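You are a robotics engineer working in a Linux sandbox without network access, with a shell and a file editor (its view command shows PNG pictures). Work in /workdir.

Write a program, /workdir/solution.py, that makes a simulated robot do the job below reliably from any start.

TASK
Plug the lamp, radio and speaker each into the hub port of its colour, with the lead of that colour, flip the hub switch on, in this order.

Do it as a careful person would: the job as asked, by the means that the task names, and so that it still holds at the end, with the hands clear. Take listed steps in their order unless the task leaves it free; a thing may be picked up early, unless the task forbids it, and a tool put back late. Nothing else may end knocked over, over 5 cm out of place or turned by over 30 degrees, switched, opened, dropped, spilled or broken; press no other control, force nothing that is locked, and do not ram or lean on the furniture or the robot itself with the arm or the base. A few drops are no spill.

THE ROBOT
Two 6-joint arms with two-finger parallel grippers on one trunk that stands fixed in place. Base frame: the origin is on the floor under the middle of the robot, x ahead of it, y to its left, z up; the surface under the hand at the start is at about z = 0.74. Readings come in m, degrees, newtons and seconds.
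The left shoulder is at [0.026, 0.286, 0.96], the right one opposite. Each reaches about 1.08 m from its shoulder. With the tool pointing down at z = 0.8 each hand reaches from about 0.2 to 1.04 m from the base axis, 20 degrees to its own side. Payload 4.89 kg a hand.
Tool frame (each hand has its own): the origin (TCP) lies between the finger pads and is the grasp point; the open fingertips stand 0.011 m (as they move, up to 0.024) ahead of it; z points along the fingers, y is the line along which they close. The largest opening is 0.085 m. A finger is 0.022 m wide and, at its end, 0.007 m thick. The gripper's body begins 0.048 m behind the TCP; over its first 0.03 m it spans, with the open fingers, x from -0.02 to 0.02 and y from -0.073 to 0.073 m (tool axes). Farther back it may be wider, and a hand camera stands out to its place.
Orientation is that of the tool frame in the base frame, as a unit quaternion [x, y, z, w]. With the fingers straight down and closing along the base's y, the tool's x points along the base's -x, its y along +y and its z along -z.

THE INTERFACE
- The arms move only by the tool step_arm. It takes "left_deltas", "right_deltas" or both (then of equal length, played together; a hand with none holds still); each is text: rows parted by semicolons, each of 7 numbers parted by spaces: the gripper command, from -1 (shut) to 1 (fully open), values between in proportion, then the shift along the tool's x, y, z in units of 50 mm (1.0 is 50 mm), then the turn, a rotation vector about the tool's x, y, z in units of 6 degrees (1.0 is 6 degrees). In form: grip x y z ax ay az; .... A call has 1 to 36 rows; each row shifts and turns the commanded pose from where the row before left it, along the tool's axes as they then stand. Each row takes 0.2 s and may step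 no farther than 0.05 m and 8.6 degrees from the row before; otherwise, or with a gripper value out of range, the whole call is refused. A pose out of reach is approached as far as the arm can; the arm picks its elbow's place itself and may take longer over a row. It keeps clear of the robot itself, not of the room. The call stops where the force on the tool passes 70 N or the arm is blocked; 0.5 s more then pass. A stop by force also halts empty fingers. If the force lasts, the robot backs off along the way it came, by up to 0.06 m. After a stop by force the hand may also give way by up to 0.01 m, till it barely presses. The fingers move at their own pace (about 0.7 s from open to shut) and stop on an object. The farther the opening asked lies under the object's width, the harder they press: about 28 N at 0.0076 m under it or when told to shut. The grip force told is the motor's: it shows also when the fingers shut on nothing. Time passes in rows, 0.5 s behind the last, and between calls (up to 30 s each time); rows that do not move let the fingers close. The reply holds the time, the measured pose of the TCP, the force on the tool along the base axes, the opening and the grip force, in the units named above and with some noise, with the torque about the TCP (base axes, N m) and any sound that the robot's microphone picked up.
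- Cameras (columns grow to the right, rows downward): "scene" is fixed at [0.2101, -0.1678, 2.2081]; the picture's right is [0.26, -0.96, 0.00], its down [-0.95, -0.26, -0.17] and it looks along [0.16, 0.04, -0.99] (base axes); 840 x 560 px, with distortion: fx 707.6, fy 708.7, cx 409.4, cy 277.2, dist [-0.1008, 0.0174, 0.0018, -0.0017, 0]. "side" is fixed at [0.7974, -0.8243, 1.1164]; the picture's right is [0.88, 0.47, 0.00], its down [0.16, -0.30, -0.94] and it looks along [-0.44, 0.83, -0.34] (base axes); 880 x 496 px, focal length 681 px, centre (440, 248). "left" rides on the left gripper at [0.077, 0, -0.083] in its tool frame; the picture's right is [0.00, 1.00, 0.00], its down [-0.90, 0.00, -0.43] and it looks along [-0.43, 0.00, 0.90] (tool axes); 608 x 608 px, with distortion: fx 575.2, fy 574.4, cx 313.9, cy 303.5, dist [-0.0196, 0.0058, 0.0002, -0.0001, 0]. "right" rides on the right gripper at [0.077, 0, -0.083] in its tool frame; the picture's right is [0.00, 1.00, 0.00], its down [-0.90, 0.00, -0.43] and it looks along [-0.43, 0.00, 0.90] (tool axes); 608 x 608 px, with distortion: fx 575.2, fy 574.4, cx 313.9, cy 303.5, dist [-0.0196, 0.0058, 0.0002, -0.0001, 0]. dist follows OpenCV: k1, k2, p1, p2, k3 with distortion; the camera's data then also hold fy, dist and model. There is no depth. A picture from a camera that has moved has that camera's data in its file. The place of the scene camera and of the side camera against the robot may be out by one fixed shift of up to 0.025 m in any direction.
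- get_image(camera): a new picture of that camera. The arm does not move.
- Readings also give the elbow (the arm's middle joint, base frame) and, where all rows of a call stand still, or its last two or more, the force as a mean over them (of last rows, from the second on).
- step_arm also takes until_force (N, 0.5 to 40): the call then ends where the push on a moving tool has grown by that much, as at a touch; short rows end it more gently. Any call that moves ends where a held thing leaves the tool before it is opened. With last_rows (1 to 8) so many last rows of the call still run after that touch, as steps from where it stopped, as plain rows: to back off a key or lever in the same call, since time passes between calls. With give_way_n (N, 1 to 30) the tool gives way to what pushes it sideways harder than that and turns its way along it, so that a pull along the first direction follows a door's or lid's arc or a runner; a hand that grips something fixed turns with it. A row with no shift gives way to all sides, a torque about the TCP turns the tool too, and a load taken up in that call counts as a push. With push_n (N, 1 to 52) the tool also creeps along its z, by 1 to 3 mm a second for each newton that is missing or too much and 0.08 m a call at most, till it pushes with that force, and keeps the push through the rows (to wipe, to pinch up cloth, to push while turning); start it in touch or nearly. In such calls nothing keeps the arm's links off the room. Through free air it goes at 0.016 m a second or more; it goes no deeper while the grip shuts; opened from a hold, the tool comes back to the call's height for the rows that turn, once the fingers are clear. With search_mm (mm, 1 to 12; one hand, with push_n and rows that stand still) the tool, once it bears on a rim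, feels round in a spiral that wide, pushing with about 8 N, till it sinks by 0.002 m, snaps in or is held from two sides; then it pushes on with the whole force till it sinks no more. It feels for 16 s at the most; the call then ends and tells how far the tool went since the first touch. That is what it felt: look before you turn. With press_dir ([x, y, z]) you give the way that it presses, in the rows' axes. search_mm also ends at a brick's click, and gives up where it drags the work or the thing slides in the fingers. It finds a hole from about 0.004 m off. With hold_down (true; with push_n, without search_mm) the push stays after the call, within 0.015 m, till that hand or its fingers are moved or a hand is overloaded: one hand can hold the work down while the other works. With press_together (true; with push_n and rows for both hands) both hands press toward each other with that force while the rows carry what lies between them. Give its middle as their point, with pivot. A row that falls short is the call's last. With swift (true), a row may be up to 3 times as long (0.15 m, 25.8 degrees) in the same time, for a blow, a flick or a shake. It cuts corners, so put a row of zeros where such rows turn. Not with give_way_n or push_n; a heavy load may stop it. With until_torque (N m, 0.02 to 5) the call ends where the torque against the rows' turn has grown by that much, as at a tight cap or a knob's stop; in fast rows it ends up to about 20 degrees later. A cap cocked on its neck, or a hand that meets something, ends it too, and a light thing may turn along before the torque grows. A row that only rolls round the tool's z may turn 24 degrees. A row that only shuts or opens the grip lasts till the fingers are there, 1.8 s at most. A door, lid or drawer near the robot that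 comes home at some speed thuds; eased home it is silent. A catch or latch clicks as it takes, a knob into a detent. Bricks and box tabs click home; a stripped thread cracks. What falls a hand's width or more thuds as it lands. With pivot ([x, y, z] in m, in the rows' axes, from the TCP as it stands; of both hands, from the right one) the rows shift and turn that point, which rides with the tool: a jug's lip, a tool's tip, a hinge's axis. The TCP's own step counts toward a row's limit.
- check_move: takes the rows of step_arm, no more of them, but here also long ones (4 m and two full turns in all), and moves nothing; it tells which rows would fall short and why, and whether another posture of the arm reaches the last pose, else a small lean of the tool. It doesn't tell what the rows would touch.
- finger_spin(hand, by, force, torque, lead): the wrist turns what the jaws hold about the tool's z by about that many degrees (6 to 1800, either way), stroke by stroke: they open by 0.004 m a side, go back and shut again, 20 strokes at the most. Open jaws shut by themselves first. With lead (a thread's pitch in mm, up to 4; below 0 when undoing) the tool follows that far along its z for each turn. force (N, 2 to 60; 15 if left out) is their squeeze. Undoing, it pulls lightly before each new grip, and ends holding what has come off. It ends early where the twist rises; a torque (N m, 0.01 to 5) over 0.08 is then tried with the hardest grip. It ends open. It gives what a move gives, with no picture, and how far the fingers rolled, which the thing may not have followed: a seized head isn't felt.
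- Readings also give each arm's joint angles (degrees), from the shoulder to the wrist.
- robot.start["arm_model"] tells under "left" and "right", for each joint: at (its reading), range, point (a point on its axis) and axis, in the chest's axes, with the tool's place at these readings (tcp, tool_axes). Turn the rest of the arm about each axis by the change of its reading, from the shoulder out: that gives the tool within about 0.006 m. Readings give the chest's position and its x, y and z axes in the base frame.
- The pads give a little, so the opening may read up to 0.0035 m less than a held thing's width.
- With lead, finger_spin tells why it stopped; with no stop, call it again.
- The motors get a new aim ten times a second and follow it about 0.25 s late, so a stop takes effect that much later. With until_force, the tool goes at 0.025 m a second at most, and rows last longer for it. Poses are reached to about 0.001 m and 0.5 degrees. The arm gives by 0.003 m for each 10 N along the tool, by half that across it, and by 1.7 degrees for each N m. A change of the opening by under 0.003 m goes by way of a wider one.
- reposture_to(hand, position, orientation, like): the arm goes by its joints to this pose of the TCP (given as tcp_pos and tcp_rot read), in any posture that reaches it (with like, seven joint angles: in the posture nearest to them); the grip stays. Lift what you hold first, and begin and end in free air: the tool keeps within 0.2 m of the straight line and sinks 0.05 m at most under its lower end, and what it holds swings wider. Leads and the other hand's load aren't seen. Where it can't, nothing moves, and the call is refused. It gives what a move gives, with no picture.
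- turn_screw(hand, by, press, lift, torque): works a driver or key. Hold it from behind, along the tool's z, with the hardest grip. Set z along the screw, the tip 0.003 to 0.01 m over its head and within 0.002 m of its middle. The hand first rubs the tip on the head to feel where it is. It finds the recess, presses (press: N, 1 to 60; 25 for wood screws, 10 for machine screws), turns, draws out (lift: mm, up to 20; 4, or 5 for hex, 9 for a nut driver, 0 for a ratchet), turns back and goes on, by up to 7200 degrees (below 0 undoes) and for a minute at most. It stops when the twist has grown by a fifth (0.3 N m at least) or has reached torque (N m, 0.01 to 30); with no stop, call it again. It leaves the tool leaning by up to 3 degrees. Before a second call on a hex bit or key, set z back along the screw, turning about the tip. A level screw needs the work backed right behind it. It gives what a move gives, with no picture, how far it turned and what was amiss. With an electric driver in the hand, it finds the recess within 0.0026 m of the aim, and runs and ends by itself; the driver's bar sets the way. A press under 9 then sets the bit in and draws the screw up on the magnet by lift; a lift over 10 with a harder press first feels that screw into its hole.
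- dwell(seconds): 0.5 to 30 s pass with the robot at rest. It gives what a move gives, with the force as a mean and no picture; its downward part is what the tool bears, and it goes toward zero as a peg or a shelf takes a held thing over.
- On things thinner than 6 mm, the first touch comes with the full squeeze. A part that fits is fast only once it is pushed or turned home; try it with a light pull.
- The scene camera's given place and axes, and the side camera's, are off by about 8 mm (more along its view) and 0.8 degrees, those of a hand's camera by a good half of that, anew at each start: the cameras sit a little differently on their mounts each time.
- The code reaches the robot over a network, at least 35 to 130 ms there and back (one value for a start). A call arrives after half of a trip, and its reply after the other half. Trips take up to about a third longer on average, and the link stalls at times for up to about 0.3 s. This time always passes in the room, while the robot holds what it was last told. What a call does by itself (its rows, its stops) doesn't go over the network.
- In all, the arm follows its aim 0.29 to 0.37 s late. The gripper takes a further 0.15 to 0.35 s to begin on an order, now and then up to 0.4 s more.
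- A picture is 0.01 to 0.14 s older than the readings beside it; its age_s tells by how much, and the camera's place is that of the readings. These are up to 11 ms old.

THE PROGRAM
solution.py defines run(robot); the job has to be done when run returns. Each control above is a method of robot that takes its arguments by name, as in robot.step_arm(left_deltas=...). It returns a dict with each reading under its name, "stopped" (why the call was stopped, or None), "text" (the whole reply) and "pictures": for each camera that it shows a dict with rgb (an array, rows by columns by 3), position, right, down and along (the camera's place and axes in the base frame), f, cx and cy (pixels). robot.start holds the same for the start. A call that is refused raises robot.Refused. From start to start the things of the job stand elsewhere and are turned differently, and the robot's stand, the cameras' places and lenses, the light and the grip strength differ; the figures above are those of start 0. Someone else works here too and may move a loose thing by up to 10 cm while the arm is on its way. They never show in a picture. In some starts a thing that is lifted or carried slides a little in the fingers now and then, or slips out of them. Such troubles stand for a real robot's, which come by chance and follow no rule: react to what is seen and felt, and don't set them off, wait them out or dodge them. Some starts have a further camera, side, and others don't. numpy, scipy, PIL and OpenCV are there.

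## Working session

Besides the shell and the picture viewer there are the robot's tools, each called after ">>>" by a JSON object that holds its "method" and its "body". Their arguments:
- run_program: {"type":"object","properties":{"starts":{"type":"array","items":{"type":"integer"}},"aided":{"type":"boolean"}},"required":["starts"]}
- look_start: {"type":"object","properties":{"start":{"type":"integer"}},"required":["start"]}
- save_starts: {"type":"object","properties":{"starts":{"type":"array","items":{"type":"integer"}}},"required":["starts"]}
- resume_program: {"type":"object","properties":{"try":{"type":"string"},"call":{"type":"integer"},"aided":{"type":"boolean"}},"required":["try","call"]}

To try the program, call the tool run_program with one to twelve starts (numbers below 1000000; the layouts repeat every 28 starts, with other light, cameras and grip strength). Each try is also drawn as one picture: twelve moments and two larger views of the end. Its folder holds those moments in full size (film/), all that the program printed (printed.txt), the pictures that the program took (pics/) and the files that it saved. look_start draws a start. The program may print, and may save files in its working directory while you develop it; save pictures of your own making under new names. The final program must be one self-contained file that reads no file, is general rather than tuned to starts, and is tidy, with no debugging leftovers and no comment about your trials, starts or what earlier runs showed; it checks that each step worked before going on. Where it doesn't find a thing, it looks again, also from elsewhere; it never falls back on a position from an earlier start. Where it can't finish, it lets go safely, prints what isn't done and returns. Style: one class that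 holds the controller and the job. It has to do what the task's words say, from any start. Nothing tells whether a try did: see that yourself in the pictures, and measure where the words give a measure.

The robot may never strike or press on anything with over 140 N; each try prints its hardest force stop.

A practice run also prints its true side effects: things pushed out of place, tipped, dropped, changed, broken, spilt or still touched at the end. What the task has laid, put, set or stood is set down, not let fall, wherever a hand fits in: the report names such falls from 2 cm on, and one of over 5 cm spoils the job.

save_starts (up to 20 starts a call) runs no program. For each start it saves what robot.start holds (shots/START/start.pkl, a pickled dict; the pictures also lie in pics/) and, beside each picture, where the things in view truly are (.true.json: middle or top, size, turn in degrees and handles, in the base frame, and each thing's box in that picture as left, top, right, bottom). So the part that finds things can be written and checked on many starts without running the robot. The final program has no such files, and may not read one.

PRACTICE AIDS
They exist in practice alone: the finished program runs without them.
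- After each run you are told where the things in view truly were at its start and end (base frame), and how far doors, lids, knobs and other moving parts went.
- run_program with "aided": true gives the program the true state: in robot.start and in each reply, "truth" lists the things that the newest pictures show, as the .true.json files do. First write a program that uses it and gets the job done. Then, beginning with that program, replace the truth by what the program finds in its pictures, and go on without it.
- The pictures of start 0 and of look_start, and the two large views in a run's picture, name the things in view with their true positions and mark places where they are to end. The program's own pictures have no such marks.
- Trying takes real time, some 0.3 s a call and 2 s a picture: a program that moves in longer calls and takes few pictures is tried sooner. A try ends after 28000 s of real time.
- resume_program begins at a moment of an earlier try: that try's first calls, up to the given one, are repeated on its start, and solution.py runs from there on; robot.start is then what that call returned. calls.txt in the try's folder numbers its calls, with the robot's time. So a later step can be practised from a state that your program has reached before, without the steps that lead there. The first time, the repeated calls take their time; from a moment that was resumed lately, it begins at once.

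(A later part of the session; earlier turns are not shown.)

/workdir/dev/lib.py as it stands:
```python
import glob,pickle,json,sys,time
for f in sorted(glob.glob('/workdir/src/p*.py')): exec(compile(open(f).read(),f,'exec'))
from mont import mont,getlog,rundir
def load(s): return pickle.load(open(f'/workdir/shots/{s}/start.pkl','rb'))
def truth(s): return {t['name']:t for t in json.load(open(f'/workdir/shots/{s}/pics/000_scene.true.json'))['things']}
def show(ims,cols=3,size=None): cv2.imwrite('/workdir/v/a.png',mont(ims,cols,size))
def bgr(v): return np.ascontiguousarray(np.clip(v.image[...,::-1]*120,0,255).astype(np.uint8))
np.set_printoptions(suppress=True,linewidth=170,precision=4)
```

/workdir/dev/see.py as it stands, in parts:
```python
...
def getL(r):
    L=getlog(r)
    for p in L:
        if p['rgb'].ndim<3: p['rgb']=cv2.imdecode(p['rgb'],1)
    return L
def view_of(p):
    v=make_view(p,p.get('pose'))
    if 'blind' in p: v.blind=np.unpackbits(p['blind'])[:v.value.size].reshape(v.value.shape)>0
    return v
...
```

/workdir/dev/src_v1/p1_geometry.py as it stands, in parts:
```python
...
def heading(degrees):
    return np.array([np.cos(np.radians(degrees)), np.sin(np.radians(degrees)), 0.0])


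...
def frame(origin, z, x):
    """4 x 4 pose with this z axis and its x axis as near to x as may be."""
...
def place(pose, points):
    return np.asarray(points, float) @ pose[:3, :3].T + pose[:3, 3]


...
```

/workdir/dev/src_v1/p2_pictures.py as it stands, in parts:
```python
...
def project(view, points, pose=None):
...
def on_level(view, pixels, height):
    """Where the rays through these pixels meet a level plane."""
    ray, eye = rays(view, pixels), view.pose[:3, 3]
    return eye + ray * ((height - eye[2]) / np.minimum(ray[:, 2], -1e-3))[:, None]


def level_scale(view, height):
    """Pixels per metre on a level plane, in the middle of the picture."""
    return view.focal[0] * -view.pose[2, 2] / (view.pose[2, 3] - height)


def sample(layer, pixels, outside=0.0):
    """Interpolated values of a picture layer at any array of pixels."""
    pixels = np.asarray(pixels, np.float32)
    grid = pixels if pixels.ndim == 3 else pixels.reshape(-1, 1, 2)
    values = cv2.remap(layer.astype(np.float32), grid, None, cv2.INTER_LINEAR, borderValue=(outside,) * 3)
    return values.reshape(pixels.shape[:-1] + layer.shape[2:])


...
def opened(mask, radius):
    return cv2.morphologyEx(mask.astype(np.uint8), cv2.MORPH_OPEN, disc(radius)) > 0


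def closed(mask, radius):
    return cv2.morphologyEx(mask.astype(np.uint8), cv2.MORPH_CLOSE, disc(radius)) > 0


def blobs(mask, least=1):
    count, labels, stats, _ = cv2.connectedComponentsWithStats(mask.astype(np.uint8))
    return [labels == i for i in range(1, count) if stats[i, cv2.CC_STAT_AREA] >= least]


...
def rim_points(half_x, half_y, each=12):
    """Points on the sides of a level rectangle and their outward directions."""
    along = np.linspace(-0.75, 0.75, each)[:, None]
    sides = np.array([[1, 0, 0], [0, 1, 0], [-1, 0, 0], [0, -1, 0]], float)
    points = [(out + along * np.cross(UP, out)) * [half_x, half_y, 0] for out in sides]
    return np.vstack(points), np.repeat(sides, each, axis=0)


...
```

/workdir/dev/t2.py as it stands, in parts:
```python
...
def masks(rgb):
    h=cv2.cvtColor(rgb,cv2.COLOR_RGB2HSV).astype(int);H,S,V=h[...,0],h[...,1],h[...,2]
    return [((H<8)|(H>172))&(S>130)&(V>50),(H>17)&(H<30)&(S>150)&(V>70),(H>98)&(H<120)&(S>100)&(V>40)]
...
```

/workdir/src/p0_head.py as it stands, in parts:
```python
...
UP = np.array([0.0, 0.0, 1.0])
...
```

```bash
cd /workdir && sed -n 560,780p src/p6_job.py
```

```text
        for best in np.argsort(cost):
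            end = self.laying_pose(held, lanes[best, 0 if held.kind == "A" else -1], toward)
            if end is not None and self.is_handy(held.colour, "A", lanes[best, 0], along):
                arc = [shifted(end, (UP * up - heading(toward) * back) * tail) for back, up in LAYING_ARC]
                touch = shifted(end, heading(toward) * max(held.trail - 0.05, 0) + UP * (held.trail + 0.02))
                for part in (0, 0.3, 0.6):
                    lifted = shifted(start, (arc[0] - start)[:3, 3] * (part, part, 1))
                    yield cost[best] - cost.min(), [lifted, *arc, touch, end]

    def laying_way(self, hand, held, start):
        """The cost and the poses of a way that lays what is held where it has room and can be picked up again."""
        loose = len(self.loose_ends(held.colour)) == 2
        for cost, way in self.ways_along_lanes(held, start) if loose else self.ways_to_spots(held, start):
            way = [self.stretched(hand, pose) if pose[2, 3] > self.table + 0.17 else pose for pose in way]
            if self.reaches(hand, *way) and min(abs(pose[1, 3] - PARKED[OTHER[hand]][1]) for pose in way[1:]) > 0.22:
                return cost, way
        return np.inf, None

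    def set_down(self, hand):
        way = self.laying_way(hand, self.held[hand], self.tool(hand))[1]
        if way is None:
            raise RuntimeError("there is no place to lay the lead")
        lifted, over, *down, end = way
        self.move(hand, raised(self.tool(hand), 0.01), lifted, pace=0.03)
        self.travel(**{hand: over})
        self.move(hand, *down, raised(end, 0.005), pace=0.02)
        self.feel(hand, end, 3)
        self.let_go(hand)

    def let_go(self, hand):
        self.grip(hand, min(self.width(hand) + 0.012, MAX_OPENING))
        self.held.pop(hand, None)
        self.move(hand, raised(self.tool(hand), 0.05), pace=0.015)

    def holds(self, colour):
        """Ways to take hold of a lead near a loose end, by the plug's body or by the cable, the best first."""
        found = []
        for kind in self.loose_ends(colour):
            near, lying, view = self.find_plug(colour, kind)
            offers, own = [], grown(view.masks[colour], 3)
            if lying is not None and lying.match > 0.85:
                toward = bearing(lying.pose[:3, 2])
                offers.append((0.0, near, toward, PLUGS[kind].body[is_across(lying.pose, heading(toward + 90))]))
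                own |= outline_mask(view, [place(lying.pose, box_corners((-0.002, -0.005, -0.03), (0.002, 0.005, 0.01)))])
            for point, way in self.cable_in_view(view, colour):
                trail = np.linalg.norm(point - near)
                if 0.026 < trail < 0.18:
                    offers.append((trail, point, bearing(way * np.sign(way @ (near - point))), 2 * CABLE_RADIUS))
            burden = 0.5 * self.covered_length(view, colour, near) + 0.02 * (kind == "C")
            for trail, point, toward, width in offers:
                grip = self.on_ground(pointing_down(point + UP * (fingertip(width) - 0.004), toward), width + 0.002)
                if grip is not None:
                    cost = burden + trail + 3000 * self.clutter(view, grip, width + 0.015, own)
                    found.append(SimpleNamespace(colour=colour, kind=kind, trail=trail, point=point, toward=toward,
                                                 width=width, origin=grip[:3, 3], cost=cost, lean=0))
        return sorted(found, key=lambda hold: hold.cost)

    def centred(self, hand, held, grip):
        """From just above a grip, check that the lead is still there, and shift the grip onto its middle."""
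        view = self.look(hand)
        points = level_grid(place(inverse(grip), held.point), 0.012, 0.0005)[16:-16]
        strength = sample(tint(view, held.colour) * ~hidden(view, held.colour), project(view, place(grip, points)))
        filled = strength > max(0.5 * np.percentile(strength, 95), 0.1)
        if filled.sum() * 0.0005 ** 2 < 0.004 * held.width:
            raise RuntimeError("the lead has moved")
        return grip @ motion((0, np.clip(np.median(points[filled][:, 1]), -0.003, 0.003), 0))

    def relay_plans(self, hold):
        """The ways in which either hand can take this hold and lay the lead down, as (cost, hand, grip, held)."""
        for (rank, hand), side in product(enumerate(self.hands_for(hold.point)), (0, 180)):
            grip = pointing_down(hold.origin, hold.toward + side)
            held = SimpleNamespace(**vars(hold), side=side, pose=inverse(grip) @ frame(hold.point, heading(hold.toward), UP))
            cost, way = self.laying_way(hand, held, grip) if self.reaches(hand, grip, raised(grip, 0.1)) else (0, None)
            if way and self.turns_freely(hand, grip, way[-1]):
                yield hold.cost + 3 * cost + 0.001 * rank, hand, grip, held

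    def relay(self, colour):
        """Take hold of a lead near a loose end and lay it down in a better place."""
        plans = []
        for hold in self.holds(colour)[:12]:
            if all(plan[0] > hold.cost + 0.03 for plan in plans):
                plans += self.relay_plans(hold)
        if not plans:
            raise RuntimeError("the lead cannot be taken hold of")
        _, hand, grip, held = min(plans, key=lambda plan: plan[0])
        self.opening[hand] = 0.045
        self.bring(hand, raised(grip, 0.05))
        grip = self.centred(hand, held, grip)
        self.pinch(hand, grip, held.width + 0.011, 0.0008, held.width + (0.002 if held.trail else 0.01))
        held.width = self.width(hand)
        self.held[hand] = held
        self.set_down(hand)

    def hands_for(self, point):
        return list(HANDS if point[1] > 0 else HANDS[::-1])

    # ------------------------------------------------------------ setting a device on its feet

    def has_room(self, hand, grip):
        """Whether the open hand gets to this grip on a device along its fingers, and away upward."""
        poses = [grip, grip @ motion((0, 0, -0.06)), raised(grip, 0.12)]
        return self.reaches(hand, *poses) and all(
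            self.lift_needed(place(pose, hand_points(0.075)), 0.003, 0.004) <= 0 for pose in poses[:2])

    def quarter_turns(self, block, home):
        """Ways, as (hand, grip, end), to set a tipped device down a quarter turn more upright.

        It goes on a free spot near its home; one that needs a second turn goes in front of the hub first.
        """
        on_head, grips = block.top[2] < 0, []
        axes = (block.lengthwise, -block.lengthwise) if on_head else (np.cross(block.top, UP),)
        for high, hand, axis, lean, side in product((0.002, 0.01), self.hands_for(block.middle), axes,
                                                    np.radians((-45, -35, -55)), (1, -1)):
            pose = motion(UP * high, axis * lean) @ frame(UP * 0.01, -UP, np.cross(axis, UP) * side)
            if self.has_room(hand, shifted(pose, block.middle)):
                grips.append((hand, axis, pose))
        spots = self.table_spots((-0.28, -0.1) if on_head else (-0.06, 0.12), (-0.28, 0.16), 0.01)
        body = block.middle + box_corners((-0.033, -0.033, -0.025), (0.033, 0.033, 0.03))
        room = self.room_round(spots, lambda view: self.solid_mask(view) | outline_mask(view, [body]), -0.012)
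        cost = np.linalg.norm(spots - home, axis=1) - 10 * np.minimum(room, 0.052)
        for spot, yaw, (hand, axis, pose) in product(spots[np.argsort(cost)[:80:2]] + UP * 0.025,
                                                     np.radians((0, 45, -45, 90, -90, 135, -135, 180)), grips):
            grip, again = shifted(pose, block.middle), motion(spot, UP * yaw) @ pose
            end = motion(spot, UP * yaw) @ motion(rotvec=axis * np.pi / 2) @ pose
            if self.has_room(hand, end) and (not on_head or self.has_room(hand, again)) and \
                    self.turns_freely(hand, grip, end):
                yield hand, grip, end

    def tip_up(self, block, home):
        """Take a tipped device by its sides with a leaning hand, and set it down with the hand leaning the other way."""
        hand, grip, end = next(self.quarter_turns(block, home), (None,) * 3)
        if hand is None:
            raise RuntimeError("there is no room to set it on its feet")
        back = motion((0, 0, -0.06))
        self.opening[hand] = 0.075
        self.bring(hand, raised(grip @ back, 0.05))
        self.current.clear()
        self.move(hand, grip @ back, grip @ motion((0, 0, -0.045)))
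        self.feel(hand, grip, 6)
        self.grip(hand, 0.0)
        try:
            if self.width(hand) > 0.03:
                self.move(hand, raised(grip, 0.12), raised(end, 0.12), raised(end, 0.015), pace=0.03)
        finally:
            self.feel(hand, raised(self.tool(hand), end[2, 3] - 0.008 - self.tool(hand)[2, 3]), 4)
            self.grip(hand, 0.075)
            self.move(hand, self.tool(hand) @ back, raised(self.tool(hand) @ back, 0.06), pace=0.02)

    # ------------------------------------------------------------ from hand to hand

    def body_grip(self, kind, plug, giver):
        """The tool pose and the width at which a hand takes a plug's body from behind, about square to the giver.

        The plug sits in the pads' lower corner, so that its cable bends away before it gets over their tops.
        """
        pitch = np.arctan2(plug[:3, 2] @ giver[:3, 2], plug[:3, 2] @ giver[:3, 0])
        way = turn(giver[:3, 1], pitch - np.clip(pitch, -0.35, 0.17)) @ plug[:3, 2]
        flat = is_across(plug, giver[:3, 1])
        width, side = PLUGS[kind].body[flat], np.cross(plug[:3, int(flat)], way)
        pose = frame(place(plug, (0, 0, -0.45 * PLUGS[kind].body[2])), way, side * np.sign(-side @ giver[:3, 2]))
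        return pose @ motion((0.007, 0, -fingertip(width))), width

    def meeting_pose(self, giver):
        """Where the giver holds the plug out in front of the hub, its cable toward its port, for both hands to reach."""
        toward = 90 if giver == "left" else 270
        near = self.socket(self.held[giver].colour, "A")[:3, 3] + 0.13 * heading(toward)
        offers = [(np.hypot(x + 0.12, y) + abs(twist) / 400, x, y, twist) for x, y, twist in
                  product((-0.12, -0.16, -0.2), np.arange(-0.16, 0.17, 0.04), (0, 25, -25))]
        for _, x, y, twist in sorted(offers):
            spot = np.array([self.hub[0, 3] + x, near[1] + y, self.table + 0.115])
            pose = pointing_down(spot, toward + twist, -45)
            taker = pointing_down(place(pose, (-0.043, 0, 0.014)), toward + twist, 45)
            if self.reaches(giver, pose, pose @ motion(WATCHING)) and \
                    self.reaches(OTHER[giver], taker, taker @ motion((0, 0, -0.05))):
                return pose
        raise RuntimeError("the hands cannot meet")

    def hand_over(self, giver):
        """Pass the plug to the other hand, which takes it so that it points out between the fingers."""
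        taker, held = OTHER[giver], self.held[giver]
        meeting, back = self.meeting_pose(giver), motion((0.001, 0, -0.037))
        self.move(giver, raised(self.tool(giver), 0.05), pace=0.02)
        self.travel(**{giver: meeting})
        self.opening[taker] = 0.042
        self.travel(**{taker: self.body_grip(held.kind, meeting @ held.pose, meeting)[0] @ back})
        self.measure_held(giver)
        grip, width = self.body_grip(held.kind, self.tool(giver) @ held.pose, self.tool(giver))
        if grip[:3, 2] @ (self.tool(giver) @ held.pose)[:3, 2] < np.cos(np.radians(22)):
            raise RuntimeError("the plug has turned in the fingers")
        self.opening[taker] = width + 0.014
        self.move(taker, grip @ motion((0, 0, -0.02)), grip @ motion((0, 0, -0.002)), pace=0.02)
        self.settle(taker, grip, 0.0007)
        self.grip(taker, 0.0)
        if not -0.003 < self.width(taker) - width < 0.002:
            self.grip(taker, 0.042)
            self.move(taker, grip @ back)
            raise RuntimeError("the second hand did not shut on the plug's body")
        held.pose = between_pads(inverse(self.tool(taker)) @ self.tool(giver) @ held.pose, held.flat)
        held.lean, held.width = 45, width
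        self.held = {taker: held}
        self.grip(giver, 0.045)
        self.move(giver, *(self.tool(giver) @ motion(by) for by in ((0.005, 0, -0.035), (0, 0, -0.075), WATCHING)))
        rolled = [self.tool(taker) @ motion(rotvec=(0, 0, by)) for by in (np.pi / 2, -np.pi / 2)]
        held.showing = {taker: min(rolled, key=lambda pose: pose[0, 0] - 3 * self.reaches(taker, pose)),
                        giver: self.tool(giver)}
        self.inspect(taker)

    def inspect(self, hand):
        """Show the plug side on to the other hand's camera, and check that it still stands out of the fingers."""
        other, held = OTHER[hand], self.held[hand]
        self.travel(**{hand: held.showing[hand]})
        self.travel(**{other: held.showing[other]})
        self.measure_held(hand)
        self.opening[other] = MAX_OPENING
        self.move(other, self.parked(other))
        if place(inverse(held.pose), hand_points(held.width))[:, 2].max() > -0.001 or held.pose[2, 2] < 0.88:
            raise RuntimeError("the plug has slid too far in the fingers")

    # ------------------------------------------------------------ plugging in

    def over_socket(self, socket, kind, facing, in_hand, height):
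```

>>> {"method": "run_program", "body": {"starts": [53,54], "aided": true}}

```text
start 53: the program ran to its end; ended at 145 s after 78 calls; force stops 0; side effects: none; picture: runs/026_start53/film.png
truly, at the start (base frame, m): short red lead middle [0.682, -0.038, 0.742]; red lead usb-a plug middle [0.664, 0.156, 0.744], turned -175.0 degrees; red lead usb-c plug middle [0.7, -0.23, 0.743], turned 5.0 degrees; short yellow lead middle [0.749, 0.006, 0.742]; yellow lead usb-a plug middle [0.76, 0.202, 0.744], turned 177.0 degrees; yellow lead usb-c plug middle [0.738, -0.185, 0.743], turned -3.0 degrees; short blue lead middle [0.622, 0.042, 0.742]; blue lead usb-a plug middle [0.643, 0.237, 0.744], turned 174.0 degrees; blue lead usb-c plug middle [0.602, -0.149, 0.743], turned -6.0 degrees; hub switch middle [0.795, 0.04, 0.772], turned to -12.0 degrees (shut -12.0, open 12.0); green cell middle [0.663, -0.31, 0.761], turned -90.0 degrees; red lamp middle [0.864, 0.216, 0.77], turned -118.0 degrees; green cell middle [0.708, -0.31, 0.761], turned 90.0 degrees; green cell middle [0.753, -0.31, 0.761], turned 90.0 degrees; cell rest middle [0.73, -0.31, 0.75], turned -90.0 degrees; green cell middle [0.798, -0.31, 0.761], turned -90.0 degrees
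truly, at the end (base frame, m): short red lead middle [0.682, -0.038, 0.742]; red lead usb-a plug middle [0.664, 0.156, 0.744], turned -175.0 degrees; red lead usb-c plug middle [0.7, -0.23, 0.743], turned 5.0 degrees; short yellow lead middle [0.749, 0.006, 0.742]; yellow lead usb-a plug middle [0.76, 0.202, 0.744], turned 177.0 degrees; yellow lead usb-c plug middle [0.738, -0.185, 0.743], turned -3.0 degrees; short blue lead middle [0.622, 0.042, 0.742]; blue lead usb-a plug middle [0.643, 0.237, 0.744], turned 174.0 degrees; blue lead usb-c plug middle [0.602, -0.149, 0.743], turned -6.0 degrees; hub switch middle [0.795, 0.04, 0.772], turned to -12.0 degrees (shut -12.0, open 12.0); green cell middle [0.663, -0.31, 0.761], turned -90.0 degrees; battery case middle [0.695, -0.52, 0.751], turned -90.0 degrees; green cell middle [0.708, -0.31, 0.761], turned 90.0 degrees
truly, parts that move: hub switch turns from -12 (shut) to 12 (open) degrees: -12 at the start, -12 to -12 on the way, -12 at the end

start 54: the program ran to its end; ended at 88 s after 50 calls; force stops 0; side effects: none; picture: runs/026_start54/film.png
truly, at the start (base frame, m): short red lead middle [0.667, -0.042, 0.742]; red lead usb-a plug middle [0.641, 0.152, 0.744], turned -172.0 degrees; red lead usb-c plug middle [0.693, -0.233, 0.743], turned 8.0 degrees; short yellow lead middle [0.622, 0.054, 0.742]; yellow lead usb-a plug middle [0.607, 0.249, 0.744], turned -176.0 degrees; yellow lead usb-c plug middle [0.637, -0.138, 0.743], turned 4.0 degrees; short blue lead middle [0.512, 0.039, 0.742]; blue lead usb-a plug middle [0.497, 0.234, 0.744], turned -176.0 degrees; blue lead usb-c plug middle [0.526, -0.153, 0.743], turned 4.0 degrees; hub switch middle [0.695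, 0.04, 0.772], turned to -12.0 degrees (shut -12.0, open 12.0); green cell middle [0.608, -0.31, 0.761], turned 90.0 degrees; green cell middle [0.653, -0.31, 0.761], turned 90.0 degrees; green cell middle [0.563, -0.31, 0.761], turned -90.0 degrees; green cell middle [0.698, -0.31, 0.761], turned -90.0 degrees; cell rest middle [0.63, -0.31, 0.75], turned -90.0 degrees; yellow radio middle [0.645, -0.042, 0.764], turned -88.0 degrees
truly, at the end (base frame, m): short red lead middle [0.667, -0.042, 0.742]; red lead usb-a plug middle [0.641, 0.152, 0.744], turned -172.0 degrees; red lead usb-c plug middle [0.693, -0.233, 0.743], turned 8.0 degrees; short yellow lead middle [0.622, 0.054, 0.742]; yellow lead usb-a plug middle [0.607, 0.249, 0.744], turned -176.0 degrees; yellow lead usb-c plug middle [0.637, -0.138, 0.743], turned 4.0 degrees; short blue lead middle [0.512, 0.039, 0.742]; blue lead usb-a plug middle [0.497, 0.234, 0.744], turned -176.0 degrees; blue lead usb-c plug middle [0.526, -0.153, 0.743], turned 4.0 degrees; hub switch middle [0.695, 0.04, 0.772], turned to -12.0 degrees (shut -12.0, open 12.0); green cell middle [0.563, -0.31, 0.761], turned -90.0 degrees; battery case middle [0.595, -0.52, 0.751], turned -90.0 degrees; green cell middle [0.608, -0.31, 0.761], turned 90.0 degrees; cell rest middle [0.63, -0.31, 0.75], turned -90.0 degrees; green cell middle [0.653, -0.31, 0.761], turned 90.0 degrees; orange case lid middle [0.72, -0.52, 0.748], turned -90.0 degrees
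truly, parts that move: hub switch turns from -12 (shut) to 12 (open) degrees: -12 at the start, -12 to -12 on the way, -12 at the end
```

```bash
cd /workdir && cat dev/tr.sh; X='truth' dev/tr.sh 26_53 | tail -40; echo ------; X='truth' dev/tr.sh 26_54 | tail -40
```

```text
#!/bin/bash
# tr.sh run_start [from to]  (lines whose call number lies between from and to)
d=$(ls -d /workdir/runs/$(printf %03d ${1%_*})_start${1#*_})
awk -v a=${2:-0} -v b=${3:-9999} '($1+0>=a && $1+0<=b) || $1+0==0' $d/trace.txt | grep -v -E "held_pixel|= find_plug|= centred|= lies_free True|= lies_back True|= is_covered False| set_down |find_device|cable_across None|= sees_socket True|= aim |= is_home True| withdraw |= clear_grip \[| insert | hand_over |measure_held|calibrate|^  File|^    [a-z~]|^ +[~^]+$|${X:-zzz}" | sed -e 's/the force on the tool changed by as much as was asked.*got/touch/; s/ 0\.7[0-9]*\]/]/; s/ view//; s/  */ /g; s/= plug_in_view/piv/; s/\(pick [a-z]*\).*/\1/; s/\(shut [a-z]* [0-9.]*\) .*/\1/; s/ [0-9] ([a-z]* hand)://' | cut -c1-130
 19 32.1 p9 calib <794.9 119.9 770.0 z0/90.0 x0> 0.34 8
 37 62.5 p17 = sees_socket False
 37 62.5 p17 tip_up [[0.83, -0.039,] [-0.0, -0.0, -1.0] [-0.132, -0.991, 0.0] [0.0582 0.0446]] [0.83, -0.039, 0.765]
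 41 72.7 p17 shut right 57.8
 43 78.9 p17 ! 4 touch [0.0, 0.0, 1.0]
 62 106.3 p25 = sees_socket False
 62 106.3 p25 tip_up [[0.546, -0.038,] [-0.983, 0.181, 0.0] [-0.181, -0.983, 0.0] [0.0583 0.0470]] [0.83, -0.039, 0.765]
 67 121.7 p25 shut left 58.2
 69 128.3 p25 ! 4 touch [-0.0, 0.0, 0.0]
 77 141.1 p28 recover
 78 144.7 p28 real 197 s
------
 17 28.9 p8 calib <695.0 120.0 770.1 z0/90.0 x0> 0.33 8
 35 56.4 p16 = sees_socket False
 35 56.4 p16 tip_up [[0.647, -0.04,] [-0.0, -0.0, -1.0] [-0.04, 0.999, 0.0] [0.0430 0.0579]] [0.647, -0.04, 0.765]
 39 65.8 p16 shut right 59.3
 41 72.1 p16 ! 4 touch [1.0, -0.0, 0.0]
 49 84.1 p19 recover
 50 87.5 p19 real 126 s
```

View /workdir/runs/026_start53/film.png

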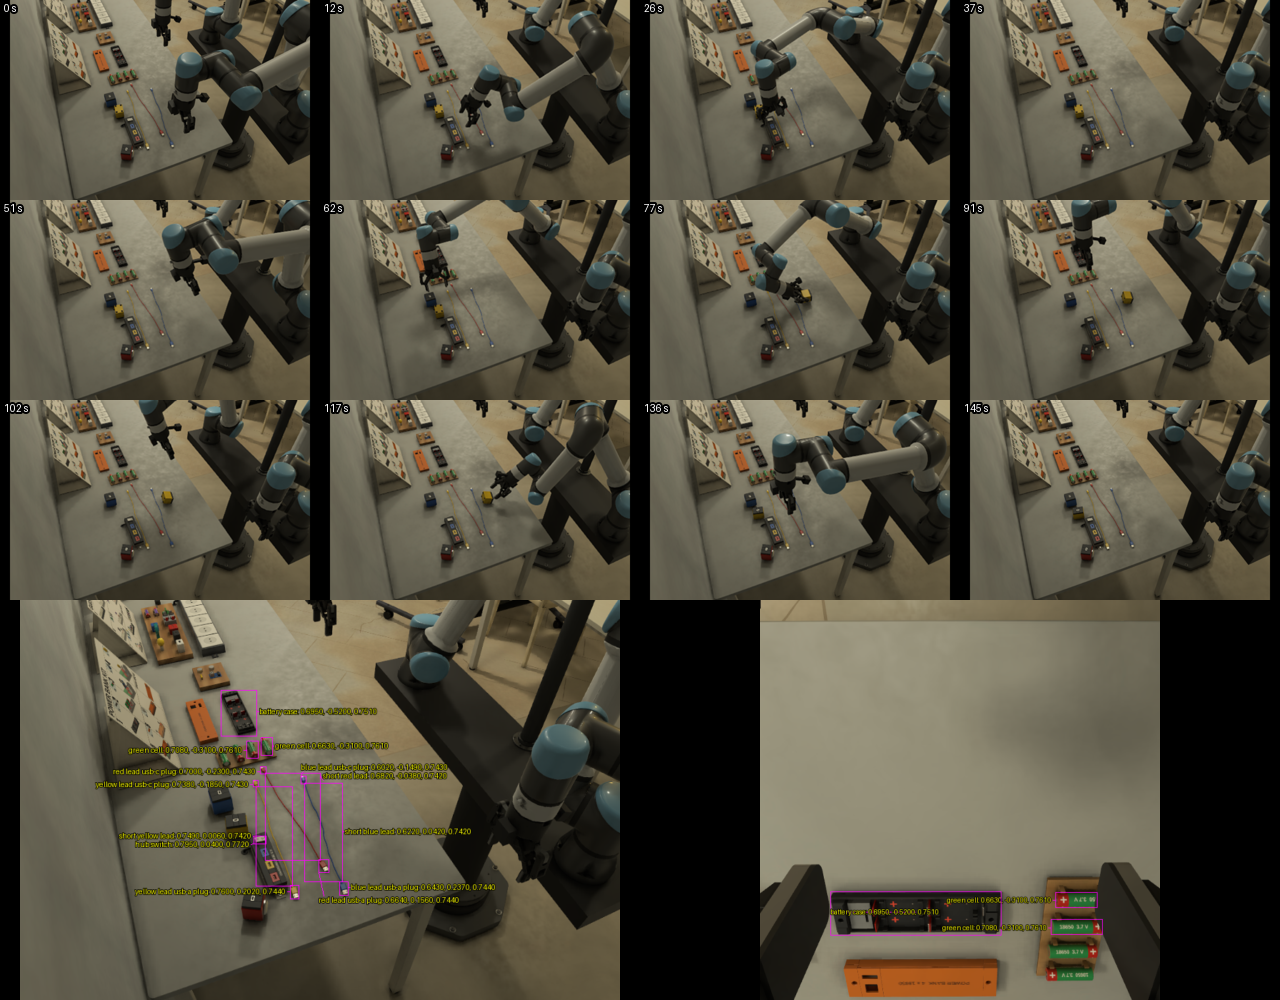

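View /workdir/runs/026_start54/film.png

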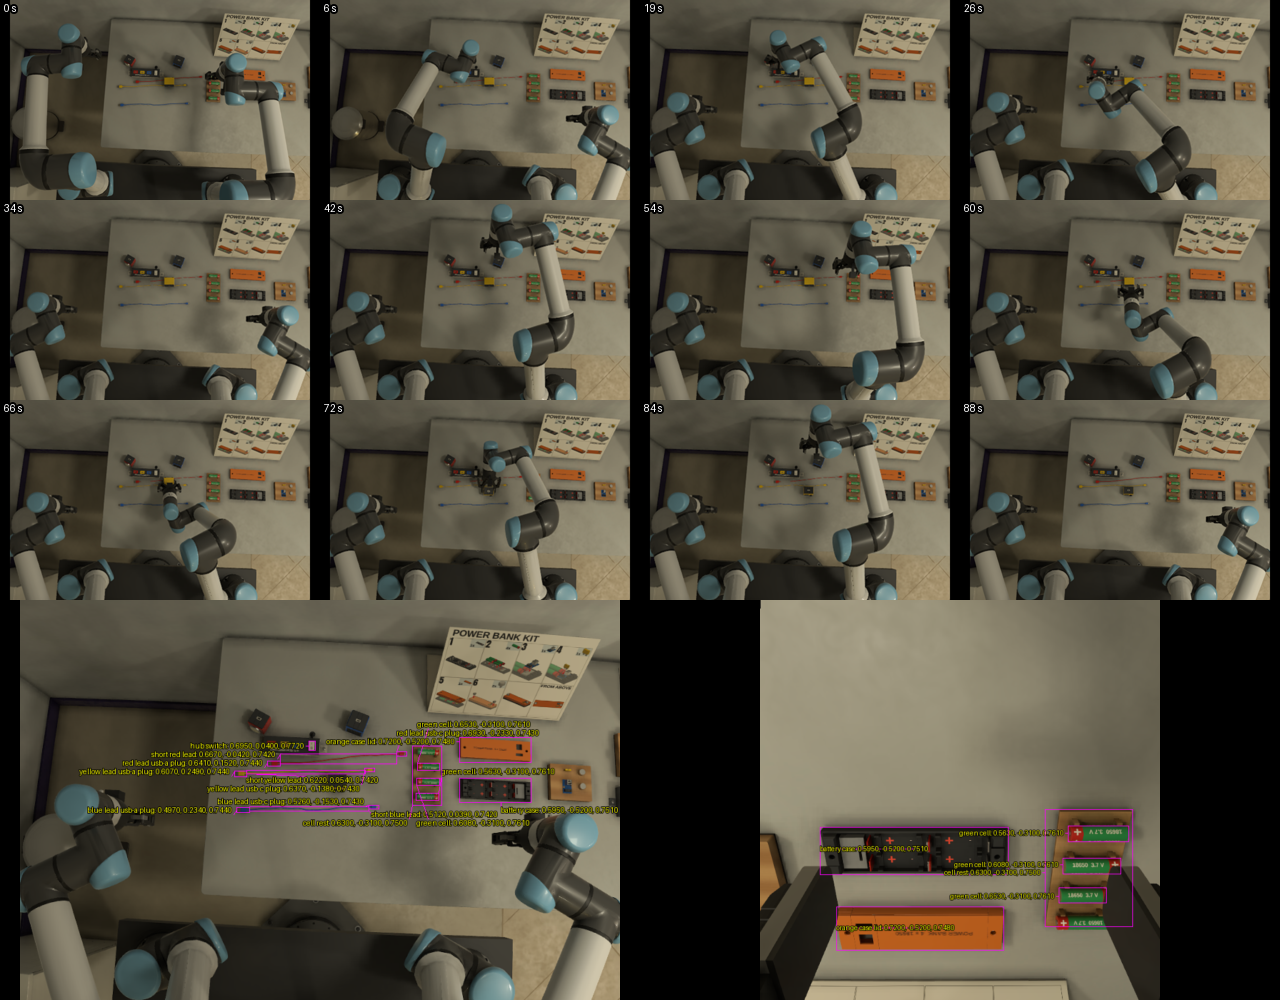

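```bash
cd /workdir && cat src/p5_devices.py && cat runs/026_start54/calls.txt | sed -n 28,52p | cut -c1-100 && ls runs/026_start54/pics | head -50 && cat dev/see.py
```

```text
# ---------------------------------------------------------------- devices

def fit_socket(view, guess):
    """The pose of a device's socket from the edges of its bright rim, of which cables may hide some, or None."""
    rim, outward = rim_points(*SOCKET_RIM)
    scale, pose, cables = pixels_per_metre(view, guess[:3, 3]), guess, grown(coloured(view), 3)
    for reach in (0.0025, 0.001, 0.0007):
        pixels, normals, good = rim_edges(view, view.value, place(pose, rim), outward @ pose[:3, :3].T,
                                          round(reach * scale + 0.5), 0.12)
        good &= sample(cables, pixels) < 0.5
        if np.sum(good.reshape(4, -1).sum(1) >= 3) < 3:
            return None

        def misses(x):
            miss = project(view, place(pose @ motion((x[0], x[1], 0), (0, 0, x[2])), rim + outward * x[3])) - pixels
            return np.r_[np.sum(miss * normals, axis=1)[good], x[3] / 0.0002]

        x = least_squares(misses, np.zeros(4), x_scale=(1e-3, 1e-3, 0.1, 1e-3), loss="soft_l1", f_scale=0.5).x
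        fitting = np.sum(np.abs(misses(x)) < 1.0)
        pose = pose @ motion((x[0], x[1], 0), (0, 0, x[2]))
    return pose if fitting > max(0.4 * len(rim), 0.75 * good.sum()) else None


def find_sockets(view, colour, table, ignore):
    """Free sockets in view: bright rims on the dark top of a block in this colour."""
    height = table + DEVICES[colour].height
    scale = level_scale(view, height)
    around = cv2.morphologyEx(view.value, cv2.MORPH_OPEN, np.ones((int(0.013 * scale) | 1,) * 2, np.uint8))
    bright = (view.value > 1.5 * around + 0.08) & (view.saturation < 0.35) & (around < 0.62) & ~view.blind & ~ignore
    found = []
    for blob in blobs(closed(bright, max(1, 0.0005 * scale)), 30e-6 * scale ** 2):
        hull = cv2.convexHull(np.argwhere(blob)[:, ::-1].astype(np.int32))[:, 0]
        middle, size, turned = cv2.minAreaRect(on_level(view, hull, height)[:, :2].astype(np.float32))
        if not (0.0055 < min(size) < 0.0105 and 0.011 < max(size) < 0.0175):
            continue
        pose = frame(np.array([*middle, height]), UP, heading(turned + 90 * (size[0] > size[1])))
        top = project(view, place(pose, rim_points(0.012, 0.016)[0]))
        block = outline_mask(view, [place(pose, box_corners((-0.03, -0.032, table - height), (0.03, 0.032, 0)))])
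        solid = {name: np.sum(mask & block) for name, mask in view.masks.items()}
        dark = sample(view.value, top, 1.0) < 0.7 * np.median(view.value[blob])
        slot = outline_mask(view, [place(pose, box_corners((-0.003, -0.005, 0), (0.003, 0.005, 0)))])
        if np.mean(view.masks[colour][slot]) > 0.5:
            continue
        if dark.mean() > 0.7 and solid[colour] == max(solid.values()) and solid[colour] > 100e-6 * scale ** 2:
            found.append(fit_socket(view, pose))
    return [pose for pose in found if pose is not None]


def find_block(view, colour, table, ignore):
    """The coloured body of a tipped device, or None.

    In a picture from straight above, `top` is the way that its dark cap faces, or None if that does not show.
    """
    height = table + 0.047
    scale = level_scale(view, height)
    bodies = blobs(opened(binary_fill_holes(closed(view.masks[colour], 0.002 * scale)), 0.011 * scale))
    if not bodies:
        return None
    pixels = cv2.convexHull(np.argwhere(max(bodies, key=np.sum))[:, ::-1].astype(np.int32))[:, 0]
    middle, size, turned = cv2.minAreaRect(on_level(view, pixels, height)[:, :2].astype(np.float32))
    pose = frame(np.array([*middle, height]), UP, heading(turned + 90 * (size[0] > size[1])))
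    rim, outward = rim_points(min(size) / 2 + 0.005, max(size) / 2 + 0.005)
    beside = np.median(sample(np.where(ignore, 1, view.value), project(view, place(pose, rim)), 1.0).reshape(4, -1), 1)
    top = None
    if beside.min() < min(0.5, 0.65 * np.median(beside)):
        top = pose[:3, :3] @ outward.reshape(4, -1, 3)[np.argmin(beside), 0]
    elif sample(view.masks[colour], project(view, pose[:3, 3])) > 0.5:
        top = -UP
    middle = np.array([*middle, table + 0.025]) + (0 if top is None else 0.005 * top * [1, 1, 0])
    return SimpleNamespace(middle=middle, top=top, lengthwise=pose[:3, 1], size=size)


28 46.9 s get_image
29 49.2 s step_arm
30 52.1 s step_arm
31 52.2 s get_image
32 54.2 s step_arm
33 54.3 s get_image
34 56.4 s step_arm
35 56.5 s get_image
36 59.8 s step_arm
37 61.1 s step_arm
38 63.5 s step_arm
39 65.8 s step_arm
40 70.5 s step_arm
41 72.1 s step_arm
42 73.5 s step_arm
43 75.8 s step_arm
44 79.0 s step_arm
45 79.0 s get_image
46 80.7 s step_arm
47 80.7 s get_image
48 84.1 s step_arm
49 84.2 s get_image
50 87.5 s step_arm
000_left.json
000_left.png
000_right.json
000_right.png
000_scene.json
000_scene.png
000_side.json
000_side.png
002_left.json
002_left.png
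005_left.json
005_left.png
007_left.json
007_left.png
010_left.json
010_left.png
014_right.json
014_right.png
016_right.json
016_right.png
019_right.json
019_right.png
021_right.json
021_right.png
025_left.json
025_left.png
027_left.json
027_left.png
030_right.json
030_right.png
032_right.json
032_right.png
034_left.json
034_left.png
038_right.json
038_right.png
041_right.json
041_right.png
043_right.json
043_right.png
057_left.json
057_left.png
059_left.json
059_left.png
062_right.json
062_right.png
"""see.py run_start [idx expr] [cols] [size] [z] : logged pictures with fits; z = zoom on the last fit"""
from lib import *
def getL(r):
    L=getlog(r)
    for p in L:
        if p['rgb'].ndim<3: p['rgb']=cv2.imdecode(p['rgb'],1)
    return L
def view_of(p):
    v=make_view(p,p.get('pose'))
    if 'blind' in p: v.blind=np.unpackbits(p['blind'])[:v.value.size].reshape(v.value.shape)>0
    return v
def zoom(v,kind,pose,half=0.03,n=400):
    sc=pixels_per_metre(v,pose[:3,3]); c=project(v,place(pose,(0,0,-0.005)))
    g=np.stack(np.meshgrid(np.linspace(-half,half,n),np.linspace(-half,half,n)),-1)*sc+c
    im=np.ascontiguousarray(np.clip(cv2.remap(v.image,g.astype(np.float32),None,cv2.INTER_CUBIC)[...,::-1]*150,0,255).astype(np.uint8))
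    d=colour_distance(v,kind,pose,g.reshape(-1,2)).reshape(n,n); sh=part_distances(v,kind,pose,g.reshape(-1,2))[2].reshape(n,n)
    px=2*half*sc/n
    im[np.abs(sh)<0.5*px]=(255,255,0); im[np.abs(d)<0.5*px]=(0,255,0)
    bl=sample(v.blind,g)>0.5; im[bl^grown(bl,1)]=(255,0,255)
    return im
if __name__=='__main__':
    a=sys.argv[1:]; z='z' in a; a=[x for x in a if x!='z']; ims=[]
    for spec in a[0].split('+'):
      r,idx=(spec.split(':',1)+['all'])[:2]
      L=getL(r)
      for i in (range(len(L)) if idx=='all' else eval('np.r_[%s]'%idx)):
        p=L[i]; v=view_of(p); t=f"{r} {i%len(L)} {p['cam'][0]} {p['tag']}"
        if z and p['fits']:
            c,k,pose,m=p['fits'][-1]; im=zoom(v,k,pose); t+=' %.2f'%m
        else:
            im=np.clip(v.image[...,::-1]*140,0,255).astype(np.uint8).copy(); im[v.blind^grown(v.blind,1)]=(255,0,255)
            if z: im=cv2.resize(im,(400,400),interpolation=cv2.INTER_AREA)
        cv2.putText(im,t,(3,20),0,0.5 if z else 0.75,(255,255,255),1 if z else 2); ims.append(im)
    show(ims,int(a[1]) if len(a)>1 else 4,int(a[2]) if len(a)>2 else 400)
```

```bash
cd /workdir && python3 dev/see.py 26_54:14:19+26_53:16,24,25,27 3 450
```

```text
(no output)
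```

View /workdir/v/a.png

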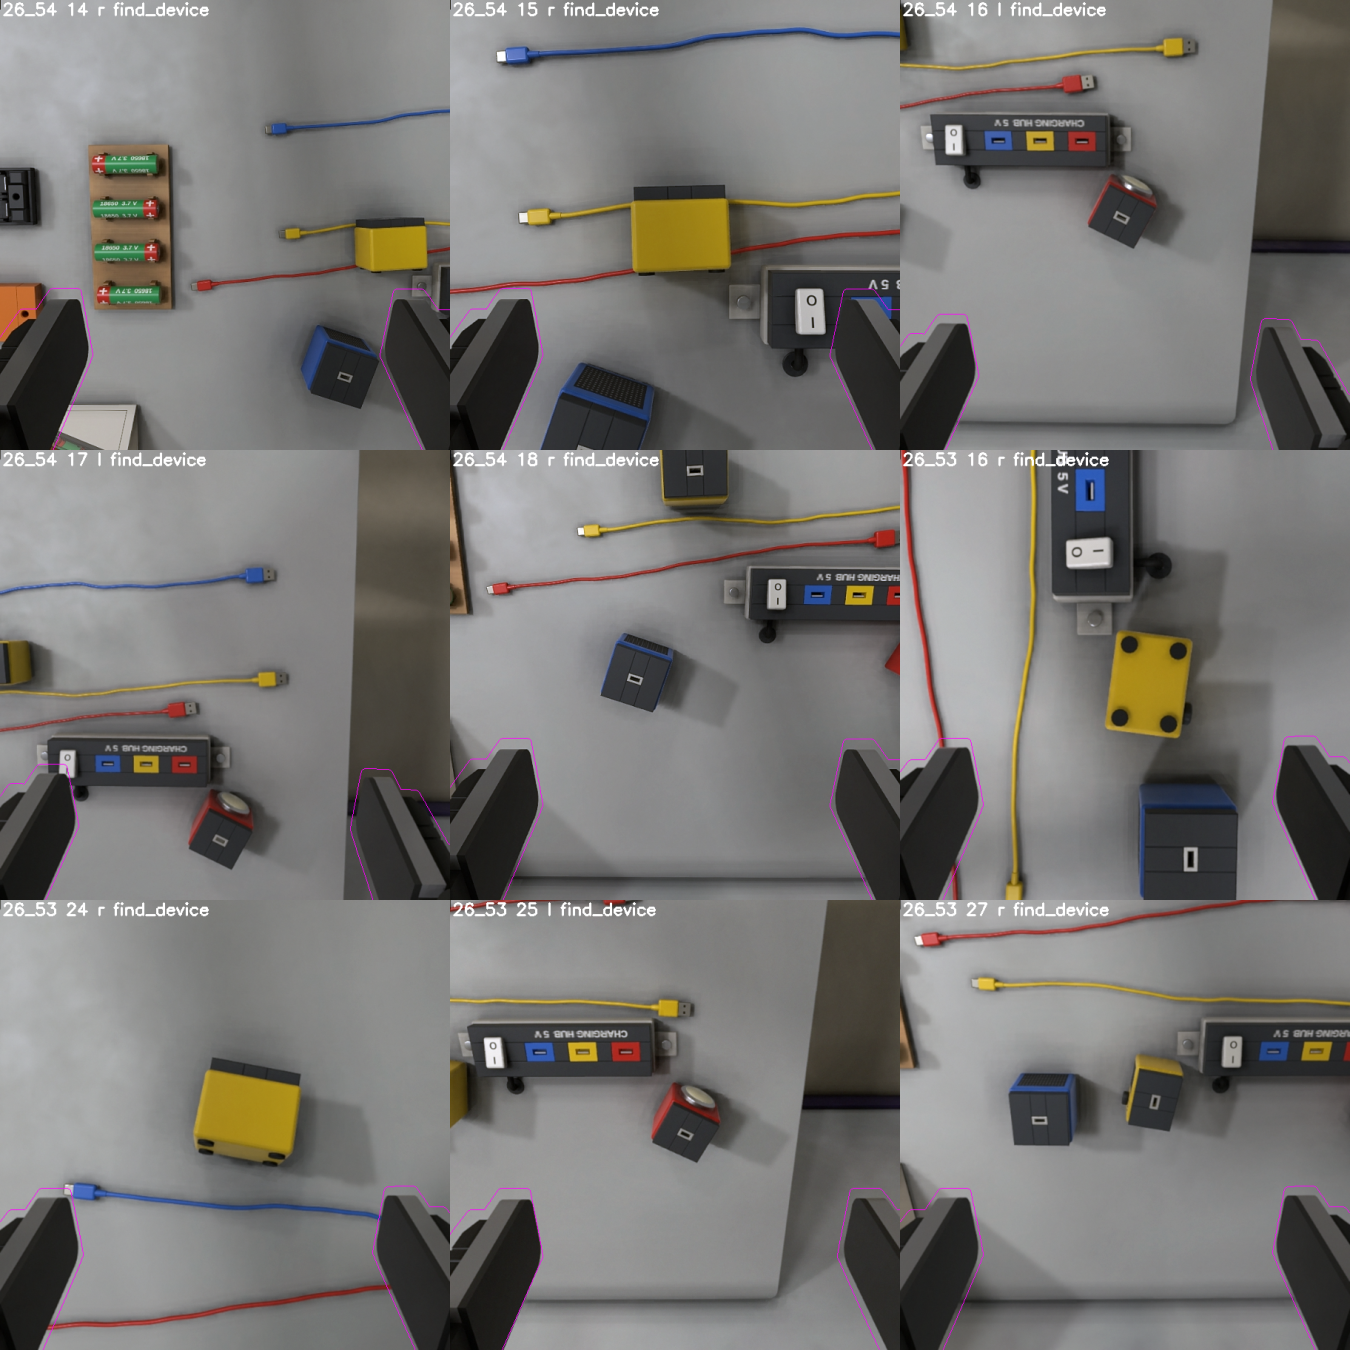

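```bash
cd /workdir && cat > dev/t25.py <<'E'
from see import *
for r,i in (('26_54',15),('26_53',16),('26_53',24)):
    v=view_of(getL(r)[i]); table=0.74; colour='yellow'
    height = table + 0.047; scale = level_scale(v, height)
    bodies = blobs(opened(binary_fill_holes(closed(v.masks[colour], 0.002 * scale)), 0.011 * scale))
    body=max(bodies,key=np.sum)
    pixels = cv2.convexHull(np.argwhere(body)[:, ::-1].astype(np.int32))[:, 0]
    middle, size, turned = cv2.minAreaRect(on_level(v, pixels, height)[:, :2].astype(np.float32))
    pose = frame(np.array([*middle, height]), UP, heading(turned + 90 * (size[0] > size[1])))
    print(r,i,size,v.pose[:3,3]-pose[:3,3])
    for d in (0.001,0.002,0.003,0.004,0.005,0.006):
        rim, outward = rim_points(min(size) / 2 + d, max(size) / 2 + d)
        print(d,np.median(sample(v.value, project(v, place(pose, rim)), 1.0).reshape(4, -1), 1).round(2))
    hull=cv2.fillConvexPoly(np.zeros(body.shape,np.uint8),pixels,1)>0
    print('dark in hull mm2',np.sum(hull&(v.value<0.45)&~v.masks[colour])/scale**2*1e6, [round(b.sum()/scale**2*1e6) for b in blobs(hull&(v.value<0.45)&~v.masks[colour],5)])
E
cd dev && python3 t25.py
```

```text
26_54 15 (0.04299049824476242, 0.05790194869041443) [-0.0103 -0.0006  0.2491]
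0.001 [0.38 0.44 0.28 0.72]
0.002 [0.41 0.47 0.29 0.75]
0.003 [0.42 0.47 0.3  0.75]
0.004 [0.43 0.45 0.3  0.77]
0.005 [0.45 0.47 0.3  0.78]
0.006 [0.49 0.51 0.31 0.8 ]
dark in hull mm2 11.26076797690276 [4, 3, 1, 2]
26_53 16 (0.05815231800079346, 0.04454829916357994) [-0.0115  0.0102  0.2456]
0.001 [0.69 0.65 0.48 0.41]
0.002 [0.67 0.65 0.49 0.43]
0.003 [0.69 0.66 0.51 0.44]
0.004 [0.7  0.67 0.52 0.44]
0.005 [0.74 0.68 0.54 0.46]
0.006 [0.76 0.69 0.56 0.48]
dark in hull mm2 233.4811633146302 [57, 58, 58, 1, 59]
26_53 24 (0.05827277526259422, 0.04698420315980911) [ 0.0006 -0.0114  0.2468]
0.001 [0.32 0.76 0.52 0.47]
0.002 [0.33 0.78 0.37 0.48]
0.003 [0.34 0.81 0.55 0.49]
0.004 [0.34 0.82 0.62 0.51]
0.005 [0.35 0.84 0.66 0.53]
0.006 [0.34 0.85 0.68 0.55]
dark in hull mm2 48.06803390365781 [20, 20]
```

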